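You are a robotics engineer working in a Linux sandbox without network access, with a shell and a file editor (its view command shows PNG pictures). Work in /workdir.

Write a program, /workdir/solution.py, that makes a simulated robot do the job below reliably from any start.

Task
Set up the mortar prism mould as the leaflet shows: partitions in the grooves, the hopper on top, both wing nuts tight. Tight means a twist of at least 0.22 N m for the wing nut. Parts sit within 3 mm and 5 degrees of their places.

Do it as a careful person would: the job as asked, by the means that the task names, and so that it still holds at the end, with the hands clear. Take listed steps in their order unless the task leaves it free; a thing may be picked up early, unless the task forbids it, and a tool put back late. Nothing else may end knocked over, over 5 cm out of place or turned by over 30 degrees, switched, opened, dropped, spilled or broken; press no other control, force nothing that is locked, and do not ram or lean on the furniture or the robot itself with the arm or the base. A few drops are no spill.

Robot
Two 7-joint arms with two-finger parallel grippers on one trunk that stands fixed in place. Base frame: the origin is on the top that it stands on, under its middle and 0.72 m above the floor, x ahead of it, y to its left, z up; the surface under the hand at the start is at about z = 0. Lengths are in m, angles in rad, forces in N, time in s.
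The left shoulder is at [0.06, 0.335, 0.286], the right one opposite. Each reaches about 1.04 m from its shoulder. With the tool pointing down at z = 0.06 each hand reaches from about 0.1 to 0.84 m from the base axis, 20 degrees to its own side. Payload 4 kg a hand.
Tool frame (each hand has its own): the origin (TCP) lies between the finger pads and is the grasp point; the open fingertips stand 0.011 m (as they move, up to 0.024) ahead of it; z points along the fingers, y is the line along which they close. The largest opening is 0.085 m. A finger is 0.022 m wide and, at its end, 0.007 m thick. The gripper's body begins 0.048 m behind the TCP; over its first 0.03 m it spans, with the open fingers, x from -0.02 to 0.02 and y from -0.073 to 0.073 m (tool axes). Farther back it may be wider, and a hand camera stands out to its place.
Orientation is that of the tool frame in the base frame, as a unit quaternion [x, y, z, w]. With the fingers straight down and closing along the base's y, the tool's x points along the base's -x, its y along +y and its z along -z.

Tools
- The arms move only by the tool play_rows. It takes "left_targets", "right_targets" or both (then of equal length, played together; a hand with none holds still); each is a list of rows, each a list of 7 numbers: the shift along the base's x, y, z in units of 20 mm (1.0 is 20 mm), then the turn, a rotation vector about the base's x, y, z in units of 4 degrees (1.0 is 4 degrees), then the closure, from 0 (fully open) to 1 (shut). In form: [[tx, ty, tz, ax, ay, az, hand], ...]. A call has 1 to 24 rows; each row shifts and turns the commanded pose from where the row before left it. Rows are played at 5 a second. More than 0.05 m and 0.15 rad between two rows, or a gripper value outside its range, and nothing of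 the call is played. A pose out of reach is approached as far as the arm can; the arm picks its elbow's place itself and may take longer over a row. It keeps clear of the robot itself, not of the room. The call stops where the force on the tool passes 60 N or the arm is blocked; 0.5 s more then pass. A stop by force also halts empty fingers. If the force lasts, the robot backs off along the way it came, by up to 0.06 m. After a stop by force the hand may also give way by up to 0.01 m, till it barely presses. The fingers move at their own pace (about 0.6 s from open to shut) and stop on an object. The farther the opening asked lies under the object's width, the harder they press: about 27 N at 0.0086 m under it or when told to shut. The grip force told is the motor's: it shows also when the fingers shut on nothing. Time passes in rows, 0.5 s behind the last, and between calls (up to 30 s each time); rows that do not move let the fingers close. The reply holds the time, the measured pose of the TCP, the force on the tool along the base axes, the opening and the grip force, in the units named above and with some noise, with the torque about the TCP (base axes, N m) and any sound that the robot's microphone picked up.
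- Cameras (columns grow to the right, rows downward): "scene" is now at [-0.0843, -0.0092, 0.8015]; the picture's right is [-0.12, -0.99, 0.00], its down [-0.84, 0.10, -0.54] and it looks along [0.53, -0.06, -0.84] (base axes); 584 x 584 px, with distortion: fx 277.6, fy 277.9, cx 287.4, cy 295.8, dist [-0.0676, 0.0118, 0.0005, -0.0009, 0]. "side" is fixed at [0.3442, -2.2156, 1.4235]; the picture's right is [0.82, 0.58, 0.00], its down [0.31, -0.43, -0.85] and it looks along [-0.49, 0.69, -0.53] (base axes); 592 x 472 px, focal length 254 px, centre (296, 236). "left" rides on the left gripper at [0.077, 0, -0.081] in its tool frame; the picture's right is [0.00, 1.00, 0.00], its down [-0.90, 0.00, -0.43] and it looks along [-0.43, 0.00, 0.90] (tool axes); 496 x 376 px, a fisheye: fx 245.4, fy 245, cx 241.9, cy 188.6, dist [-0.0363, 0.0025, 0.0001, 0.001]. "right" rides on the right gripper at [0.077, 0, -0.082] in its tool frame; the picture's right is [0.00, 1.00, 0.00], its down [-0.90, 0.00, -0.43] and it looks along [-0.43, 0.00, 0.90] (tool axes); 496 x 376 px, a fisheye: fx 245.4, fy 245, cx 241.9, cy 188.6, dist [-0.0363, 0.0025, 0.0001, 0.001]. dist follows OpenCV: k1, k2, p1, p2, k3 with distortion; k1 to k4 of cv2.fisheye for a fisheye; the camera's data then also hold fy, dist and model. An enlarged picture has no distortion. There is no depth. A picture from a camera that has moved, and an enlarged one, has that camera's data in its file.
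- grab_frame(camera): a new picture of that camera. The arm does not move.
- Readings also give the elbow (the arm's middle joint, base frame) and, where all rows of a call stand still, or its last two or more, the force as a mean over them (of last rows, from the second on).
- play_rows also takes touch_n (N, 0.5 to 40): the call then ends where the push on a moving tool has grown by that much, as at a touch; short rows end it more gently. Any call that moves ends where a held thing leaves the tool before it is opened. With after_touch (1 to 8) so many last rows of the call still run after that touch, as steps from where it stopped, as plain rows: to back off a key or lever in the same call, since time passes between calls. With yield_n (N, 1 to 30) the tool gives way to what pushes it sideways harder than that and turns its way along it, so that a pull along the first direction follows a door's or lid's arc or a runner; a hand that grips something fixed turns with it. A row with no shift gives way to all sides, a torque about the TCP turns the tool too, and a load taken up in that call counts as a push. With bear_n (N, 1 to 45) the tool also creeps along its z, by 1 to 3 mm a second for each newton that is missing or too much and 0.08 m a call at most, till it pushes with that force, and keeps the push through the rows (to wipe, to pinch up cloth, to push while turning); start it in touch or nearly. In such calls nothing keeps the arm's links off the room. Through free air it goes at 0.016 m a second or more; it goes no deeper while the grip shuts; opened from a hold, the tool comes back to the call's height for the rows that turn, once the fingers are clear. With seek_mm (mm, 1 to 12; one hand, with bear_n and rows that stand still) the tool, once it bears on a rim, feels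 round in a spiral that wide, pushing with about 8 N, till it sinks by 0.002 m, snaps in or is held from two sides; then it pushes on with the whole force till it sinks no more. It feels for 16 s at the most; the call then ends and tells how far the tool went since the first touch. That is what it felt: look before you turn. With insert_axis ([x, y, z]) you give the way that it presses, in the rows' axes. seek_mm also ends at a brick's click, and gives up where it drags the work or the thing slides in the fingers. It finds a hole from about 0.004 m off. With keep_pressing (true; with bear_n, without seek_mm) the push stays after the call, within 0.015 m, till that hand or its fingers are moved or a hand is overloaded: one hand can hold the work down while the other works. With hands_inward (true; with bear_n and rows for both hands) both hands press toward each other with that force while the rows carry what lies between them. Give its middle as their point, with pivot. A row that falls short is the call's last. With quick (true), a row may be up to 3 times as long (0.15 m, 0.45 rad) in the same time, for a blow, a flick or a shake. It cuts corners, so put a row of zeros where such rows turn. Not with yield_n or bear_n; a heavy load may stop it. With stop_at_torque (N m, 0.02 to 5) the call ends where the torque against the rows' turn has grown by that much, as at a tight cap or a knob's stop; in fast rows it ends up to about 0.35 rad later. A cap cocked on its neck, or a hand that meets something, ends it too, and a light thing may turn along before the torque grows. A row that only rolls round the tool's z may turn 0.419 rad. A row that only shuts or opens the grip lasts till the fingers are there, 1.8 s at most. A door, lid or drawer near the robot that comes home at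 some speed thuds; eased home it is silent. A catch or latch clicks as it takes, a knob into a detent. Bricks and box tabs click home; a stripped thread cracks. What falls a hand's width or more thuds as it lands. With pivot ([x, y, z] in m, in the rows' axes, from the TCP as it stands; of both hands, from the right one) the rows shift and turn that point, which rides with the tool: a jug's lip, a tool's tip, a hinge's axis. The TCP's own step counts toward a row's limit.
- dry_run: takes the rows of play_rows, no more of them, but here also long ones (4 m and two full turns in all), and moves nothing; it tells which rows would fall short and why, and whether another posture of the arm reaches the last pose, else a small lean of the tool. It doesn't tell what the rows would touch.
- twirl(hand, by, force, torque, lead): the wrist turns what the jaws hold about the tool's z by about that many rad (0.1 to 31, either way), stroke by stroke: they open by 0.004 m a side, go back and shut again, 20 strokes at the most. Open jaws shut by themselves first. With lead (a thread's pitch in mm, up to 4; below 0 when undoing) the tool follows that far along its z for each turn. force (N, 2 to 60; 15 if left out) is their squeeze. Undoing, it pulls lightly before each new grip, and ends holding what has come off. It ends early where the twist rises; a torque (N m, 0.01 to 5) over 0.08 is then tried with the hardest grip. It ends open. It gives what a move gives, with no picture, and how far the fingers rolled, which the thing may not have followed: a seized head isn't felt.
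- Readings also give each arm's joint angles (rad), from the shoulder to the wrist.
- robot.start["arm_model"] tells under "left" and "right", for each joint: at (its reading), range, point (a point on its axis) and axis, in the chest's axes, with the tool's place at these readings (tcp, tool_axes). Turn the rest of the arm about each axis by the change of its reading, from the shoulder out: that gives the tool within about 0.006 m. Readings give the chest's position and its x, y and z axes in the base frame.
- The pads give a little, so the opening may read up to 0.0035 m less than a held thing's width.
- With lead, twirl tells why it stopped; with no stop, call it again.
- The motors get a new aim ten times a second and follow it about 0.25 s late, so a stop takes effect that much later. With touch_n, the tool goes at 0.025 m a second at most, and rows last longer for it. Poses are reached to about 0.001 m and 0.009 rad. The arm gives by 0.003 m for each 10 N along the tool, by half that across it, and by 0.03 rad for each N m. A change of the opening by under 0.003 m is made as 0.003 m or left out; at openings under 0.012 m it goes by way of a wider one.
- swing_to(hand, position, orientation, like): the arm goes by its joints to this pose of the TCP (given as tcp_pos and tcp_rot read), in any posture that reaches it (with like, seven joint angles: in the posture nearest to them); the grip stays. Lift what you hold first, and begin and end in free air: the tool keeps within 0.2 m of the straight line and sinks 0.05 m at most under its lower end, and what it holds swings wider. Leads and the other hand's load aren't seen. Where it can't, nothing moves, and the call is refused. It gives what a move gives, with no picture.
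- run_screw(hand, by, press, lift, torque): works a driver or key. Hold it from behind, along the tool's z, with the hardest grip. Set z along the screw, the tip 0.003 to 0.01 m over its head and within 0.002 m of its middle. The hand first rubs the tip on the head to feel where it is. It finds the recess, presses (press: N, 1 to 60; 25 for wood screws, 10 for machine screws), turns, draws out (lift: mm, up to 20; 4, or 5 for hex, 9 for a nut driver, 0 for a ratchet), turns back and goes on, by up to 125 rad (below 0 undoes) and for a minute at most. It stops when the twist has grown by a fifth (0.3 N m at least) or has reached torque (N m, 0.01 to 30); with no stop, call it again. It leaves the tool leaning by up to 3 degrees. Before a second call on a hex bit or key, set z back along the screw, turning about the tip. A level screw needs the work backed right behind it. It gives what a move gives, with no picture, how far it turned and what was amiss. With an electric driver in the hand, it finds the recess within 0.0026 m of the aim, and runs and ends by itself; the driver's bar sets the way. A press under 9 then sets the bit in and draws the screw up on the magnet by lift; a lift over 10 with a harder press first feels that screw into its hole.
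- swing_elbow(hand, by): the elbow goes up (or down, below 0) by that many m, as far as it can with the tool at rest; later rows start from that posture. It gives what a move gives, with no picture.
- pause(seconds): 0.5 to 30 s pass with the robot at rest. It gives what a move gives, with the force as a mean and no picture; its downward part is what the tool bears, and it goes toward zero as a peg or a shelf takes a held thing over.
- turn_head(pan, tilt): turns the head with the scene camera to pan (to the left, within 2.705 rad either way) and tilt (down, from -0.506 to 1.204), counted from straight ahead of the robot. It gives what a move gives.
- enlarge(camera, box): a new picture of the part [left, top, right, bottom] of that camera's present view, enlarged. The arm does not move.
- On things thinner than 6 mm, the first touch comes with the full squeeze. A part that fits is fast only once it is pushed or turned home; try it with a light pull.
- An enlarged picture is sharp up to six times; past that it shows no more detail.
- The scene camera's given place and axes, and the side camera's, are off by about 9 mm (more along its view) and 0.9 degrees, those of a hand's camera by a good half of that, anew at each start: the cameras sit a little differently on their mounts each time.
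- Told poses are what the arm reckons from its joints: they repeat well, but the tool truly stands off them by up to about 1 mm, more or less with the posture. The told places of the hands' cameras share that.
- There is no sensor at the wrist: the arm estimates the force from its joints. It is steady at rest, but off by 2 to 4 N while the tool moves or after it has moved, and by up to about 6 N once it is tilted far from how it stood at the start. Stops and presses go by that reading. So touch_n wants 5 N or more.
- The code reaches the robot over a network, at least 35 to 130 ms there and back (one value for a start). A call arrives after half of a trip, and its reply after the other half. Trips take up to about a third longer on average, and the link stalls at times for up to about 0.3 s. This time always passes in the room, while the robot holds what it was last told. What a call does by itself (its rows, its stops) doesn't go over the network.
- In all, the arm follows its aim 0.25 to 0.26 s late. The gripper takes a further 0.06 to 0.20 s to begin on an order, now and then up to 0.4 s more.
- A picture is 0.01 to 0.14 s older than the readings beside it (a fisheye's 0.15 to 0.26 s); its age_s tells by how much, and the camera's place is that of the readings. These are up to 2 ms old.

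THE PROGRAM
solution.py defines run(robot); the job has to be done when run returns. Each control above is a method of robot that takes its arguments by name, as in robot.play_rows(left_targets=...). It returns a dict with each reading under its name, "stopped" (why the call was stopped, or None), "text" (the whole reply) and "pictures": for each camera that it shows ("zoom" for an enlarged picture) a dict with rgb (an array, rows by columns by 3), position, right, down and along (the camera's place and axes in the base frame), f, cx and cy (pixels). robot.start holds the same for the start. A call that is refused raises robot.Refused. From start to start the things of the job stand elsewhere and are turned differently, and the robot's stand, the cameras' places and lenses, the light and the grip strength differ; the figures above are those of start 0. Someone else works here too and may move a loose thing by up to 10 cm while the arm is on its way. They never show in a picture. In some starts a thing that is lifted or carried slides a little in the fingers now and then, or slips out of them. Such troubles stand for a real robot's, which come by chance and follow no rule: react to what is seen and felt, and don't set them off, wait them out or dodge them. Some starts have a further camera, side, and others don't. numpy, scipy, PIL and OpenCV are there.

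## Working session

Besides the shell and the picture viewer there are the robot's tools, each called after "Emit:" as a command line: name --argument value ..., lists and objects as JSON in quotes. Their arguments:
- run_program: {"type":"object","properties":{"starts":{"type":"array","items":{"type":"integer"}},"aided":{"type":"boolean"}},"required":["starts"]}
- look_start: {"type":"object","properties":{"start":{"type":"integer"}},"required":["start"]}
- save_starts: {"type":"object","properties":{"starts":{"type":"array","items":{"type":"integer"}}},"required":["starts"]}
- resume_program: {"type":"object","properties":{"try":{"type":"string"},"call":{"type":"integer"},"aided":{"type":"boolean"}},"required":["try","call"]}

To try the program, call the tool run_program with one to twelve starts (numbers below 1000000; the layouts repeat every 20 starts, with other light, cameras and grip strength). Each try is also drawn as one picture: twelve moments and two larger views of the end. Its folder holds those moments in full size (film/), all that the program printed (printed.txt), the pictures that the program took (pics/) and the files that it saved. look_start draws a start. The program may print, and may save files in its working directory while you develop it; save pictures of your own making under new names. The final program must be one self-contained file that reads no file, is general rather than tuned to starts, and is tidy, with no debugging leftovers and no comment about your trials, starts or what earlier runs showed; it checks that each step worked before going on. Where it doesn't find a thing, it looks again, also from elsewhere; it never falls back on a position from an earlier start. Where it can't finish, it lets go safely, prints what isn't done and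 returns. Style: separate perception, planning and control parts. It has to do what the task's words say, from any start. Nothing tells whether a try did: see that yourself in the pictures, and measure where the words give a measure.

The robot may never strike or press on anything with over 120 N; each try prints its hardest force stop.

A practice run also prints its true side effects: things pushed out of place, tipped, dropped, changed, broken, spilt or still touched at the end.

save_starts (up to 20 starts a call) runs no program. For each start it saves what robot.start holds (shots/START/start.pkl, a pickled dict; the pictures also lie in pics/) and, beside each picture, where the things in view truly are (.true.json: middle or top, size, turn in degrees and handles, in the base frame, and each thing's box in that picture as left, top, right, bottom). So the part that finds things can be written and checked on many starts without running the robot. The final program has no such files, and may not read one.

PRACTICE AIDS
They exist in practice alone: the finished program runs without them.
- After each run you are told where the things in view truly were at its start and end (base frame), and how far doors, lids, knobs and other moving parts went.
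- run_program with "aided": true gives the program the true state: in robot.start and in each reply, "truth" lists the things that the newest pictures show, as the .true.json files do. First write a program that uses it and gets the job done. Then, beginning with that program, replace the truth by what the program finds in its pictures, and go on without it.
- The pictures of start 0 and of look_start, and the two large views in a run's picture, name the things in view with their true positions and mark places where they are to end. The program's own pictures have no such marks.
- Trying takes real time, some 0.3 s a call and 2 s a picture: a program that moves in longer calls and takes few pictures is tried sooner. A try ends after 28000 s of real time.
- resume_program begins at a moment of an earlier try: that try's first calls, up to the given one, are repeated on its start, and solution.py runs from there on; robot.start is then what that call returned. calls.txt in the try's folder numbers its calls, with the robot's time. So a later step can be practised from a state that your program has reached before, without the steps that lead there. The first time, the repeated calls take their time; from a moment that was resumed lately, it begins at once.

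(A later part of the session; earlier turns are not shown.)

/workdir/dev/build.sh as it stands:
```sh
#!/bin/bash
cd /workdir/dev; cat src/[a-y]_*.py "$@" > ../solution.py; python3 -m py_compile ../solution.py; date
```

```bash
cd /workdir/dev; cat src/s_plan.py src/r_scene.py; cat layouts.py
```

```text
# ======================================================================
# Planning: picking and placing
# ======================================================================

APPROACH = 0.065
AMPLE_GAP, LEAST_GAP = 5 * MM, 1.5 * MM
CLUTTER_HEIGHT = 0.035
STROKE = np.pi
MOST_LEAN, OFFER_TILT, HANDS_APART = 58 * DEG, 45 * DEG, 8 * MM


def backed(tool, by=APPROACH):
    return tool @ shift(0, 0, -by)


def lifted(T, by=APPROACH):
    return moved(T, by * Z)


def stroke(tool):
    """The poses through which the tool turns a nut, with some to spare."""
    return [tool @ turn(Z, share * STROKE) for share in (0.55, 1.1)]


class Stance:
    """A tool pose at which to close or open the jaws, the opening that leaves the most room, and the way out."""

    def __init__(self, tool, opening, way, cost=0.0):
        self.tool, self.opening, self.way, self.cost = tool, opening, way, cost


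def find_stance(solids, part, grip, roll, way):
    """The stance for a grip on a part at that pose, reached along `way`; None if the hand has no room."""
    tool = part @ grip.rolled(roll)
    shut = gripper_spheres(grip.width)
    if tool[2, 2] > -0.6 or (carried(shut, [tool])[0, :, 2] - shut.radii).min() < 1.2 * MM:
        return None
    least = body_gap(solids, shut, [tool]).min()
    if least < LEAST_GAP:
        return None
    poses = [way(tool, by) for by in (0, 0.012, 0.03, APPROACH)]
    width, options = grip.width * np.cos(roll) + grip.bite * abs(np.sin(roll)), []
    for play in (0.008, 0.005, 0.0035, 0.0025):
        opening = round(width + 2 * play, 3)
        gap = body_gap(solids, gripper_spheres(opening), poses).min()
        options.append((min(gap, least, 0.8 * play, AMPLE_GAP), opening))
        if gap > 0.8 * play:
            break
    gap, opening = max(options)
    return Stance(tool, opening, way, 3 * abs(roll) + 4 * (1 - gap / AMPLE_GAP)) if gap >= LEAST_GAP else None


class Transfer:
    """One arm takes a thing in a grip, and sets it into a slot or lays it down as `result`."""

    def __init__(self, arm, thing, grip, pick, place, cost):
        self.arm, self.thing, self.grip, self.pick, self.place, self.cost = arm, thing, grip, pick, place, cost
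        self.slot, self.result = None, None


def cheapest(plans):
    return min((plan for plan in plans if plan), key=lambda plan: plan.cost, default=None)


class Planner:
    """Plans the next move of a part, for any of the given arms."""

    def __init__(self, scene, arms):
        self.scene, self.arms, self.narrow = scene, arms, False

    def able(self, arm, thing, poses):
        """Whether the arm can lead its tool through the poses while the other arm is parked."""
        solids = BENCH + self.scene.obstacles(thing)
        router = Router(arm.kinematics, solids, arm.other.parked_body, gripper_spheres(0.03))
        if self.narrow:
            router.narrow()
        return len(router.postures(poses[0], poses[1:])) > 0

    def near(self, place, without):
        solids = self.scene.obstacles(without)
        return solids.only(solids.gaps(place[None])[:, 0] < 0.3)

    @staticmethod
    def picks(solids, thing, grip):
        for S in symmetries(thing.kind, flips=True):
            lean = tilt_of(thing.pose @ S @ grip.tool @ DOWN) if grip.across else tilt_of(thing.pose @ S)
            if thing.kind in THICKNESS and lean > MOST_LEAN:
                continue
            for roll in grip.rolls[:None if thing.rest.name == "upright" else 7]:
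                stance = find_stance(solids, thing.pose @ S, grip, roll, backed)
                if stance:
                    yield stance
                    if stance.cost < 3 * abs(roll) + 0.5:
                        break

    def strain(self, arm, pick, place, turning=False):
        """The cost of reaching far, of turning the wrist far or near to its limit, and of doing again what went wrong."""
        shoulder = arm.kinematics.shoulder
        rolls = [wrap(yaw_of(T) - np.arctan2(*(T[:2, 3] - shoulder[:2])[::-1])) for T in (pick, place)]
        reach = sum(np.linalg.norm(T[:2, 3] - shoulder[:2]) for T in (pick, place))
        at_hand = distance(backed(pick), arm.pose) < 0.03 and angle_between(pick, arm.pose) < 0.2
        wrist = 0.15 * abs(rolls[0] - rolls[1]) + 0.1 * sum(np.abs(rolls)) + turning * abs(wrap(rolls[1] - STROKE / 2))
        failed = sum((plan.arm is arm) + 2 * (angle_between(plan.pick.tool, pick) < 0.15)
                     for plan in self.scene.failures if distance(plan.pick.tool, pick) < 0.03)
        return 2 * reach + distance(pick, place) + wrist + failed - 0.5 * at_hand

    def placing(self, solids, goal, grip):
        """The stance for setting a part down at the goal, or None."""
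        if grip.tipped is None:
            return find_stance(solids, goal, grip, 0, lifted)
        tool, opening = goal @ grip.tipped @ grip.tool, grip.width + (5 * MM if grip.across else 0.012)
        hand, poses = gripper_spheres(opening), [tool, backed(tool, 0.02), backed(tool), lifted(tool, 0.02)]
        centres = apply(tool, hand.centres)
        low = centres[centres[:, 2] - hand.radii < CLUTTER_HEIGHT]
        if body_gap(solids, hand, poses).min() < AMPLE_GAP or self.scene.bare_round(low) < 0.015:
            return None
        return Stance(tool, opening, backed)

    def transfer(self, thing, grips, goals, depth=0.0, turning=False):
        """The cheapest way to bring a thing to one of the goals and to turn it there, or None."""
        at_pick, at_place = self.near(thing.place, thing), self.near(goals[0][:3, 3], thing)

        @functools.cache
        def can_pick(arm, pick):
            return self.able(arm, thing, [backed(pick.tool), pick.tool, lifted(pick.tool)])

        @functools.cache
        def can_place(arm, place):
            then = stroke(place.tool) if turning else [place.way(place.tool)]
            return self.able(arm, thing, [lifted(place.tool, APPROACH + depth), place.tool, *then])

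        best = None
        for grip in sorted(grips, key=lambda grip: grip.cost):
            if best and best.cost < grip.cost + 1.2:
                break
            places = [place for place in (self.placing(at_place, goal, grip) for goal in goals) if place]
            plans = [Transfer(arm, thing, grip, pick, place,
                              grip.cost + pick.cost + place.cost + self.strain(arm, pick.tool, place.tool, turning))
                     for pick in (self.picks(at_pick, thing, grip) if places else ())
                     for place in places for arm in self.arms]
            plans = sorted((plan for plan in plans if not best or plan.cost < best.cost), key=lambda plan: plan.cost)
            best = next((p for p in plans if can_pick(p.arm, p.pick) and can_place(p.arm, p.place)), best)
        return best

    def into_slot(self, thing):
        """The transfer of a thing into a vacant slot, or None."""
        kind, plans = thing.kind, []
        if thing.rest.name != "upright" and kind is not HOPPER:
            return None
        for slot in self.scene.vacant(kind)[:1 if kind is PARTITION else 2]:
            turns = [turn(Z, yaw) for yaw in np.arange(8) * np.pi / 4] if kind is NUT else symmetries(kind)
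            goals = [self.scene.seat(slot) @ S for S in turns]
            plans.append(self.transfer(thing, grips_for(kind), goals, slot.depth, kind is NUT))
            if plans[-1]:
                plans[-1].slot = slot
        return cheapest(plans)

    @staticmethod
    def carrying(thing):
        """The grips in which a thing can be carried to a resting place."""
        return (tipping_grips if thing.kind in SMALL_PARTS and thing.rest.name != "upright" else grips_for)(thing.kind)

    def graspable(self, thing, worst=np.inf):
        solids = self.near(thing.place, thing)
        return any(pick.cost + grip.cost < worst and self.able(arm, thing, [backed(pick.tool), pick.tool])
                   for grip in self.carrying(thing) for pick in self.picks(solids, thing, grip) for arm in self.arms)

    def resting_places(self, thing, flat=False):
        """The thing as it could stand, or lie flat, on the bare bench or base plate; handy places first."""
        scene, solids, rest = self.scene, self.scene.obstacles(thing), thing.kind.rests[flat]
        seats = np.array([scene.seat(slot)[:3, 3] for slot in scene.vacant(thing.kind)[:1] if thing.kind is not PARTITION]
                         or [scene.base.place])
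        spots, room = scene.spots[scene.elbow_room > 0.045], scene.elbow_room[scene.elbow_room > 0.045]
        way = np.linalg.norm(spots - seats[0], axis=1) + 0.5 * np.linalg.norm(spots - thing.place, axis=1)
        spots = spots[np.argsort(way + 3 * np.maximum(0.2 - spots[:, 0], 0) - 4 * np.minimum(room, 0.08))]
        tried = []
        for spot in [scene.base.place] * (thing.kind is END_PLATE) + list(spots):
            if not within_reach(spot) or any(np.linalg.norm(spot - other) < 0.04 for other in tried):
                continue
            tried.append(spot)
            ground = ground_at(scene.base, spot)
            standing_out = solids.only(solids.corners()[..., 2].max(axis=1) > ground + MM)
            for yaw in yaw_of(thing.frame) + np.array([0, 1, -1, 2, -2, 3, -3, 4]) * np.pi / 4:
                there = Thing(thing.kind, rest, flat_pose(*spot[:2], ground + rest.lowest, yaw), 1.0, ground)
                if standing_out.gaps(there.points).min() > 0.025 and (ground or scene.bare_round(there.points) > 0.025):
                    yield there
            if len(tried) > 60:
                return

    def staging(self, thing, helpers):
        """A transfer to a resting place from which the helpers can set the thing into its slot, or None."""
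        turns = symmetries(thing.kind) if thing.kind is SLEEVE else [np.eye(4)]
        for there in self.resting_places(thing) if self.graspable(thing) else ():
            plan = self.transfer(thing, self.carrying(thing), [there.pose @ S for S in turns])
            if plan and Planner(self.scene.supposing(thing, there).when_due(thing.kind), helpers).into_slot(there):
                plan.result = there
                return plan
        return None

    def putting_away(self, arm, thing, grip):
        """A transfer that lays a thing, which the arm holds already, in a resting place; or None."""
        flat = grip.across and thing.kind in THICKNESS
        for there in self.resting_places(thing, flat):
            if flat and (there.pose @ grip.tool)[2, 2] > 0:
                there = askew(thing.kind, there.pose @ HALF_TURN)
            place = self.placing(self.near(there.place, thing), there.pose, grip)
            if place and self.able(arm, thing, [lifted(place.tool), place.tool, place.way(place.tool)]):
                plan = Transfer(arm, thing, grip, None, place, place.cost)
                plan.result = there
                return plan
        return None

    def tightening(self, slot):
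        """The transfer that takes a nut on its stud and only turns it, or None."""
        scene = copy.copy(self.scene)
        scene.steps = [[other for other in step if other is not slot] for step in scene.steps]
        solids = Planner(scene, self.arms).near(slot.thing.place, None)
        grip = grips_for(NUT)[0]
        nut = standing(NUT, flat_pose(*self.scene.seat(slot)[:2, 3], SLEEVE_TOP + MM, yaw_of(slot.thing.pose)))
        plans = [Transfer(arm, nut, grip, pick, pick, self.strain(arm, pick.tool, pick.tool, True))
                 for pick in self.picks(solids, nut, grip) for arm in self.arms]
        for plan in plans:
            plan.slot = slot
        return cheapest(p for p in plans if self.able(p.arm, None, [backed(p.pick.tool), p.pick.tool, *stroke(p.pick.tool)]))

    def taking(self, thing, grips):
        """The cheapest transfer that only takes a thing, or None."""
        solids, best = self.near(thing.place, thing), None
        for grip in sorted(grips, key=lambda grip: grip.cost):
            if best and best.cost < grip.cost + 3:
                break
            plans = [Transfer(arm, thing, grip, pick, None, grip.cost + pick.cost / 2 + self.strain(arm, pick.tool, pick.tool))
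                     for pick in self.picks(solids, thing, grip) for arm in self.arms]
            best = cheapest([best] + [p for p in plans if (not best or p.cost < best.cost)
                                      and self.able(p.arm, thing, [backed(p.pick.tool), p.pick.tool, lifted(p.pick.tool)])])
        return best

    def loosening(self, thing):
        """The transfer that takes a jammed plate by an end, best by the one that juts out of the rack; or None."""
        if thing.kind not in THICKNESS or thing.place[2] > PLATE_HEIGHT + RACK_HEIGHT:
            return None
        plans = [self.taking(thing, [grip for grip in end_grips(thing.kind) if grip.contact[0, 3] * side > 0]) for side in (-1, 1)]
        return min(filter(None, plans), key=lambda plan: plan.cost - 600 * self.scene.bareness(plan.pick.tool[:3, 3]), default=None)

    def taking_over(self, giver, tool, links):
        """The other arm's transfer for the plate that the giver holds out, with its tool and links there; or None."""
        taker, kind, solids = giver.other, giver.held.kind, BENCH + self.scene.obstacles()
        part, opening = tool @ giver.held.in_tool, round(THICKNESS[kind] + 0.018, 3)
        hand = gripper_spheres(opening) + gripper_spheres(THICKNESS[kind])
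        jaws = (gripper_spheres(PLATE_HEIGHT) + gripper_spheres(PLATE_HEIGHT + 0.012)).at(tool)
        router = Router(taker.kinematics, solids, links, gripper_spheres(opening))
        for grip in sorted(taking_grips(kind), key=lambda grip: grip.cost):
            for S in symmetries(PARTITION, flips=True):
                T = part @ S @ grip.tool
                if (T[2, 2] < -0.4 and sphere_gap(carried(hand, [T, backed(T, 0.03)]), hand.radii, jaws.centres, jaws.radii).min()
                        > HANDS_APART and len(router.postures(backed(T), [T]))):
                    if kind is END_PLATE and S[1, 1] < 0:
                        grip = Grip(HALF_TURN @ grip.contact, grip.bite, grip.width)
                    return Transfer(taker, standing(kind, T @ inverse(grip.tool)), grip, Stance(T, opening, backed), None, grip.cost)
        return None

    def offers(self, giver):
        """Tool poses at which the giver can hold out its plate, aslant, so that the other arm can take it by its faces."""
        side, (x, y, _) = np.sign(giver.kinematics.shoulder[1]), self.scene.base.place
        router = Router(giver.kinematics, BENCH + self.scene.obstacles(), Spheres([-X], 0), giver.hand())
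        for aside, height, ahead, yaw in itertools.product((0.22, -0.22, 0), (0.14, 0.19), (0.03, 0.1), (0, np.pi)):
            part = shift(x + ahead, y + aside, height) @ turn(X, -side * OFFER_TILT) @ DOWN @ turn(Z, yaw)
            roll = np.arcsin(giver.held.in_tool[2, 2]) * np.sign(giver.held.in_tool[1, 2])
            tool = part @ turn(X, roll / 2)
            postures = router.postures(tool, [backed(tool)]) if router.hand_gap([tool])[0] > 0.03 else ()
            if len(postures):
                centres, radii, _ = link_spheres(giver.kinematics, postures[:1])
                if self.taking_over(giver, tool, Spheres(centres[0], radii)):
                    yield tool

    def next_move(self, things, helpers):
        """A move for one of the things: straight into a slot if possible, else to a resting place or to the other hand."""
        fallen = [thing for thing in things if thing.kind in THICKNESS and thing.rest.name != "upright"]
        for self.narrow in (False, True):
            plan = (cheapest(self.into_slot(thing) for thing in things)
                    or next(filter(None, (self.staging(thing, helpers) for thing in things)), None)
                    or cheapest(self.taking(thing, edge_grips(thing.kind)) for thing in fallen))
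            if plan:
                return plan
        return None


# ======================================================================
# Planning: the scene, the leaflet's steps, and ways to hold each part
# ======================================================================

BENCH = box(-1, 2, -2, 2, -1, 0)
HALF_TURN = turn(Z, np.pi)
TIPPING_TILT = 33 * DEG


class Slot:
    """A part's place in the base plate's frame. From `depth` above it the part can touch the mould."""

    def __init__(self, kind, seat, depth):
        self.kind, self.seat, self.depth = kind, seat, depth
        self.thing, self.tight = None, False

    @property
    def done(self):
        return bool(self.thing) and (self.tight or self.kind is not NUT)

    @property
    def gap(self):
        """How far a nut on its stud is above its sleeve."""
        return self.thing.pose[2, 3] - SLEEVE_TOP


def leaflet_steps():
    plates, rim = BASE_TOP + PLATE_HEIGHT / 2, BASE_TOP + PLATE_HEIGHT
    ears = rim + EAR_THICKNESS
    return [[Slot(END_PLATE, turn(Z, yaw) @ shift(0, -PIN_Y, plates), PIN_TOP - BASE_TOP) for yaw in (0, np.pi)],
            [Slot(PARTITION, flat_pose(x, 0, plates, np.pi / 2), PLATE_HEIGHT) for x in GROOVES],
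            [Slot(HOPPER, flat_pose(0, 0, rim, np.pi / 2), STUD_TOP - rim)],
            [Slot(SLEEVE, shift(0, y, ears + SLEEVE_HEIGHT / 2), STUD_TOP - ears) for y in (-STUD_Y, STUD_Y)],
            [Slot(NUT, shift(0, y, STUD_TOP - 4 * MM), 4 * MM) for y in (-STUD_Y, STUD_Y)]]


class Scene:
    """What is known of the room, the base plate, the loose parts and those set in their slots."""

    def __init__(self):
        self.room, self.base, self.things = Solids(), None, []
        self.steps, self.failures, self.mishaps = leaflet_steps(), [], []
        self.spots, self.elbow_room = np.empty((0, 3)), np.empty(0)

    @property
    def slots(self):
        return [slot for step in self.steps for slot in step]

    def vacant(self, kind):
        return [slot for slot in self.slots if slot.kind is kind and not slot.thing]

    def open_slots(self):
        """The unfinished slots of the leaflet's first unfinished step."""
        return next(filter(None, ([slot for slot in step if not slot.done] for step in self.steps)), [])

    def assembled(self):
        return [self.base] + [slot.thing for slot in self.slots if slot.thing]

    def wanted(self):
        return {kind: len(self.vacant(kind)) for kind in PARTS}

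    def fixed(self):
        return self.room + union(thing.solids for thing in self.assembled())

    def obstacles(self, without=None):
        return self.fixed() + union(thing.solids for thing in self.things if thing is not without)

    def mould(self):
        """All that is assembled, as one shape in the base plate's frame."""
        back = inverse(self.base.frame)
        return Group([(thing.kind.shape, back @ thing.pose) for thing in self.assembled()])

    def seat(self, slot):
        """Where the slot's part has to go. Partitions follow the end plates, which have play on their pins."""
        seat = self.base.frame @ slot.seat
        if slot.kind is PARTITION:
            ends = []
            for plate in (other.thing for other in self.steps[0]):
                grooves = apply(plate.pose, [(x, 0, 0) for x in GROOVES])
                ends.append(grooves[np.linalg.norm(grooves - seat[:3, 3], axis=1).argmin()])
            way = ends[1] - ends[0]
            seat = flat_pose(*np.mean(ends, axis=0)[:2], seat[2, 3], np.arctan2(way[1], way[0]))
        return seat

    def way_round(self, start, end):
        """Places to pass between two others, so that a small part is not carried over the mould's open cells."""
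        cells = box(-0.1, 0.1, -0.105, 0.105, -1, 1).at(self.base.frame)
        corners = apply(self.base.frame, lattice([-0.125, 0.125], [-0.135, 0.135], [0]))
        ways = [np.array([start, *via, end]) * (1, 1, 0) for count in range(3) for via in itertools.permutations(corners, count)]
        ways = [way for way in ways if not any(cells.hide(b[None], a)[0] for a, b in zip(way, way[1:]))]
        return min(ways, key=lambda way: np.linalg.norm(np.diff(way, axis=0), axis=1).sum(), default=[])[1:-1]

    def bare_round(self, points):
        """How far the bare bench top reaches round the points, at the least."""
        nearest = np.linalg.norm(self.spots[:, None, :2] - points[::1 + len(points) // 40, :2], axis=2).argmin(axis=0)
        return self.elbow_room[nearest].min()

    def bareness(self, place):
        """How far the bare bench top reaches round the spots near a place, on average."""
        return self.elbow_room[np.linalg.norm(self.spots[:, :2] - place[:2], axis=1) < 0.06].mean()

    def replace(self, thing, other=None):
        self.things = [t for t in self.things if t is not thing] + [other] * bool(other)

    def supposing(self, thing, other):
        """This scene with one loose thing put in another's stead."""
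        scene = copy.copy(self)
        scene.replace(thing, other)
        return scene

    def when_due(self, kind):
        """This scene as it will be when the turn of that kind of part has come."""
        scene = copy.copy(self)
        scene.steps = [[copy.copy(slot) for slot in step] for step in self.steps]
        for slot in itertools.takewhile(lambda slot: slot.kind is not kind, scene.slots):
            slot.thing = slot.thing or standing(slot.kind, scene.seat(slot))
            scene.things = [thing for thing in scene.things if thing.kind is not slot.kind]
        return scene


def standing(kind, part):
    """The thing for an upright part at that pose."""
    rest = kind.rests[0]
    frame = part @ inverse(rest.lay)
    return Thing(kind, rest, frame, 1.0, frame[2, 3] - rest.height)


def symmetries(kind, flips=False):
    """The turns that leave a part looking the same; with `flips`, also those that stand it on its head."""
    count = {END_PLATE: 1, SLEEVE: 12}.get(kind, 2)
    turns = [turn(Z, 2 * np.pi * i / count) for i in range(count)]
    return turns + [S @ turn(Y, np.pi) for S in turns if flips and kind not in (HOPPER, NUT)]


class Grip:
    """A way to hold a part. `contact` is the middle of the pads' touch, with the tool's axes, in the part's frame.

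    The pads cover the length `bite` of the part, and `width` of it lies between them. Where the hand cannot
    set the part down upright, `tipped` stands it on its rim, so near upright that it rights itself when let go.
    """

    def __init__(self, contact, bite, width, cost=0.0, rolls=(0,)):
        self.contact, self.bite, self.width, self.cost, self.rolls = contact, bite, width, cost, rolls
        self.tool, self.tipped = self.rolled(0), None

    @property
    def across(self):
        """Whether the jaws close along the part's z, as on the edges of a plate."""
        return bool(abs(self.contact[2, 1]) > 0.7)

    def rolled(self, roll):
        """The tool's pose; with a roll about the part's x, the closing jaws tip the part to suit them."""
        centre = pose(self.contact[:3, 3])
        tip = shift(0, 0, self.bite / 2 - tip_ahead(self.width))
        return centre @ turn(X, roll) @ inverse(centre) @ self.contact @ tip


def from_above(x, top, bite, width, pitch, cost, rolls=(0,)):
    contact = shift(x, 0, top - bite / 2 * np.cos(pitch)) @ DOWN @ turn(Y, pitch)
    return Grip(contact, bite, width, cost + abs(pitch) / (30 * DEG), rolls)


def grips_for(kind):
    """The grips in which a part can be set into the mould."""
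    pitches = np.array([0, -12, 12, -25, 25, -35, 35]) * DEG
    if kind is HOPPER:
        return [from_above(0, HOPPER_HEIGHT, 0.018, 0.056, pitch, 0) for pitch in pitches[:5]]
    if kind is SLEEVE:
        return [from_above(0, SLEEVE_HEIGHT / 2, bite, 2 * SLEEVE_RADIUS, pitch, 200 * (0.016 - bite))
                for bite in (0.016, 0.010) for pitch in (*pitches, -50 * DEG, 50 * DEG)]
    if kind is NUT:
        return [from_above(0, HUB_HEIGHT, 0.010, 2 * HUB_RADIUS, 0, 0)]
    rolls = np.array([0, -10, 10, -18, 18, -26, 26, -34, 34, -42, 42]) * DEG
    grips = [from_above(x, PLATE_HEIGHT / 2, bite, THICKNESS[kind], pitch, 120 * (abs(x) + 0.02 - bite), rolls)
             for x in ((0, -0.012, 0.012) if kind is PARTITION else (0,))
             for bite in (0.020, 0.014) for pitch in pitches]
    turned = [Grip(HALF_TURN @ grip.contact, grip.bite, grip.width, grip.cost, rolls) for grip in grips]
    return grips + turned * (kind is END_PLATE)


def edge_grips(kind):
    """Grips for a plate that lies on a face: across its whole width, with the tool rolled against it if need be."""
    half_thick, half_wide, grips = THICKNESS[kind] / 2, PLATE_HEIGHT / 2, []
    for x, pitch, roll, bite, face in itertools.product(
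            (0.016, -0.016, 0, 0.03, -0.03), np.array([0, -12, 12]) * DEG, np.array([0, -6, 6, -15, 15, -28, 28]) * DEG,
            (2 * half_thick - 1.5 * MM, 6 * MM, 4 * MM), (np.eye(4), HALF_TURN)[:1 + (kind is END_PLATE)]):
        sine, cosine = abs(np.sin(roll)), np.cos(roll)
        contact = (face @ turn(X, -np.pi / 2) @ shift(x) @ DOWN @ turn(X, roll) @ turn(Y, pitch)
                   @ shift(0, 0, half_wide * sine - half_thick * cosine + bite / 2))
        cost = 60 * abs(abs(x) - 0.016) + 4 * abs(pitch) + 6 * abs(roll) + 500 * (2 * half_thick - bite)
        grips.append(Grip(contact, bite, 2 * (half_wide * cosine + half_thick * sine), cost))
    return grips


def end_grips(kind):
    """Deep grips near the ends of a standing plate, where a pull has leverage."""
    return [from_above(x, PLATE_HEIGHT / 2, 0.024, THICKNESS[kind], pitch * DEG, 60 * (0.072 - abs(x)))
            for x in (0.072, -0.072, 0.055, -0.055, 0.04, -0.04) for pitch in (0, -12, 12, -25, 25, -35, 35)]


def taking_grips(kind):
    """Grips on the faces of a plate that the other hand holds out, off its middle to make room for both."""
    return [from_above(x, PLATE_HEIGHT / 2, 0.018, THICKNESS[kind], pitch * DEG, 120 * abs(x))
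            for x in np.arange(-0.04, 0.041, 0.0025) for pitch in (0, -12, 12)]


def tipping_grips(kind):
    """Grips for a small part on its side: on the rims of its end faces or, for a sleeve, across its barrel."""
    length, radius, middle = (HUB_HEIGHT, HUB_RADIUS, HUB_HEIGHT / 2) if kind is NUT else (SLEEVE_HEIGHT, SLEEVE_RADIUS, 0)
    axis, grips = shift(0, 0, middle) @ turn(X, np.pi / 2), []
    bite, rolls = 4 * MM, np.array([0, -8, 8, -16, 16]) * DEG
    for pitch in (0, -10, 10, -25, 25):
        contact = axis @ turn(Y, pitch * DEG) @ shift(0, 0, bite / 2 - radius)
        grips += [Grip(contact @ side, bite, length, abs(pitch) / 20 + (kind is SLEEVE), rolls) for side in (np.eye(4), HALF_TURN)]
    for lean in (12, 0, 22) * (kind is SLEEVE):
        contact = shift(0, 0, 0.003) @ turn(Y, (90 - lean) * DEG) @ DOWN @ shift(0, 0, -0.001)
        grips += [Grip(contact @ side, 0.010, 2 * radius, abs(lean - 12) / 30, rolls) for side in (np.eye(4), HALF_TURN)]
    for grip in grips:
        out = -grip.tool[:3, 2]
        level = unit(out * (1, 1, 0))
        rim = pose((middle - length / 2) * Z - radius * level)
        grip.tipped = rim @ turn(np.cross(level, Z), TIPPING_TILT - np.arcsin(out[2])) @ inverse(rim)
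    return grips
HOPPERS= {0: [0.473, -0.386], 1: [0.356, -0.428], 2: [0.352, -0.32], 3: [0.427, -0.37], 4: [0.319, -0.387], 5: [0.398, -0.375], 6: [0.264, -0.324], 7: [0.372, -0.408], 8: [0.38, -0.373], 9: [0.249, -0.144], 10: [0.284, -0.379], 11: [0.258, -0.172], 12: [0.308, -0.31], 13: [0.426, -0.358], 14: [0.318, -0.323], 15: [0.305, -0.388], 16: [0.277, -0.342], 17: [0.35, -0.35], 18: [0.274, -0.172], 19: [0.377, -0.183]}
def layout(robot):
    c=[x['centre'][:2] for x in robot.start['truth'] if 'hopper' in x['name']][0]
    return min(HOPPERS,key=lambda s:np.hypot(*np.subtract(HOPPERS[s],c)))
```

```bash
cd /workdir/dev; ./build.sh hooks.py layouts.py inject.py
```

```text
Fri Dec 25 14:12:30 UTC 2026
```

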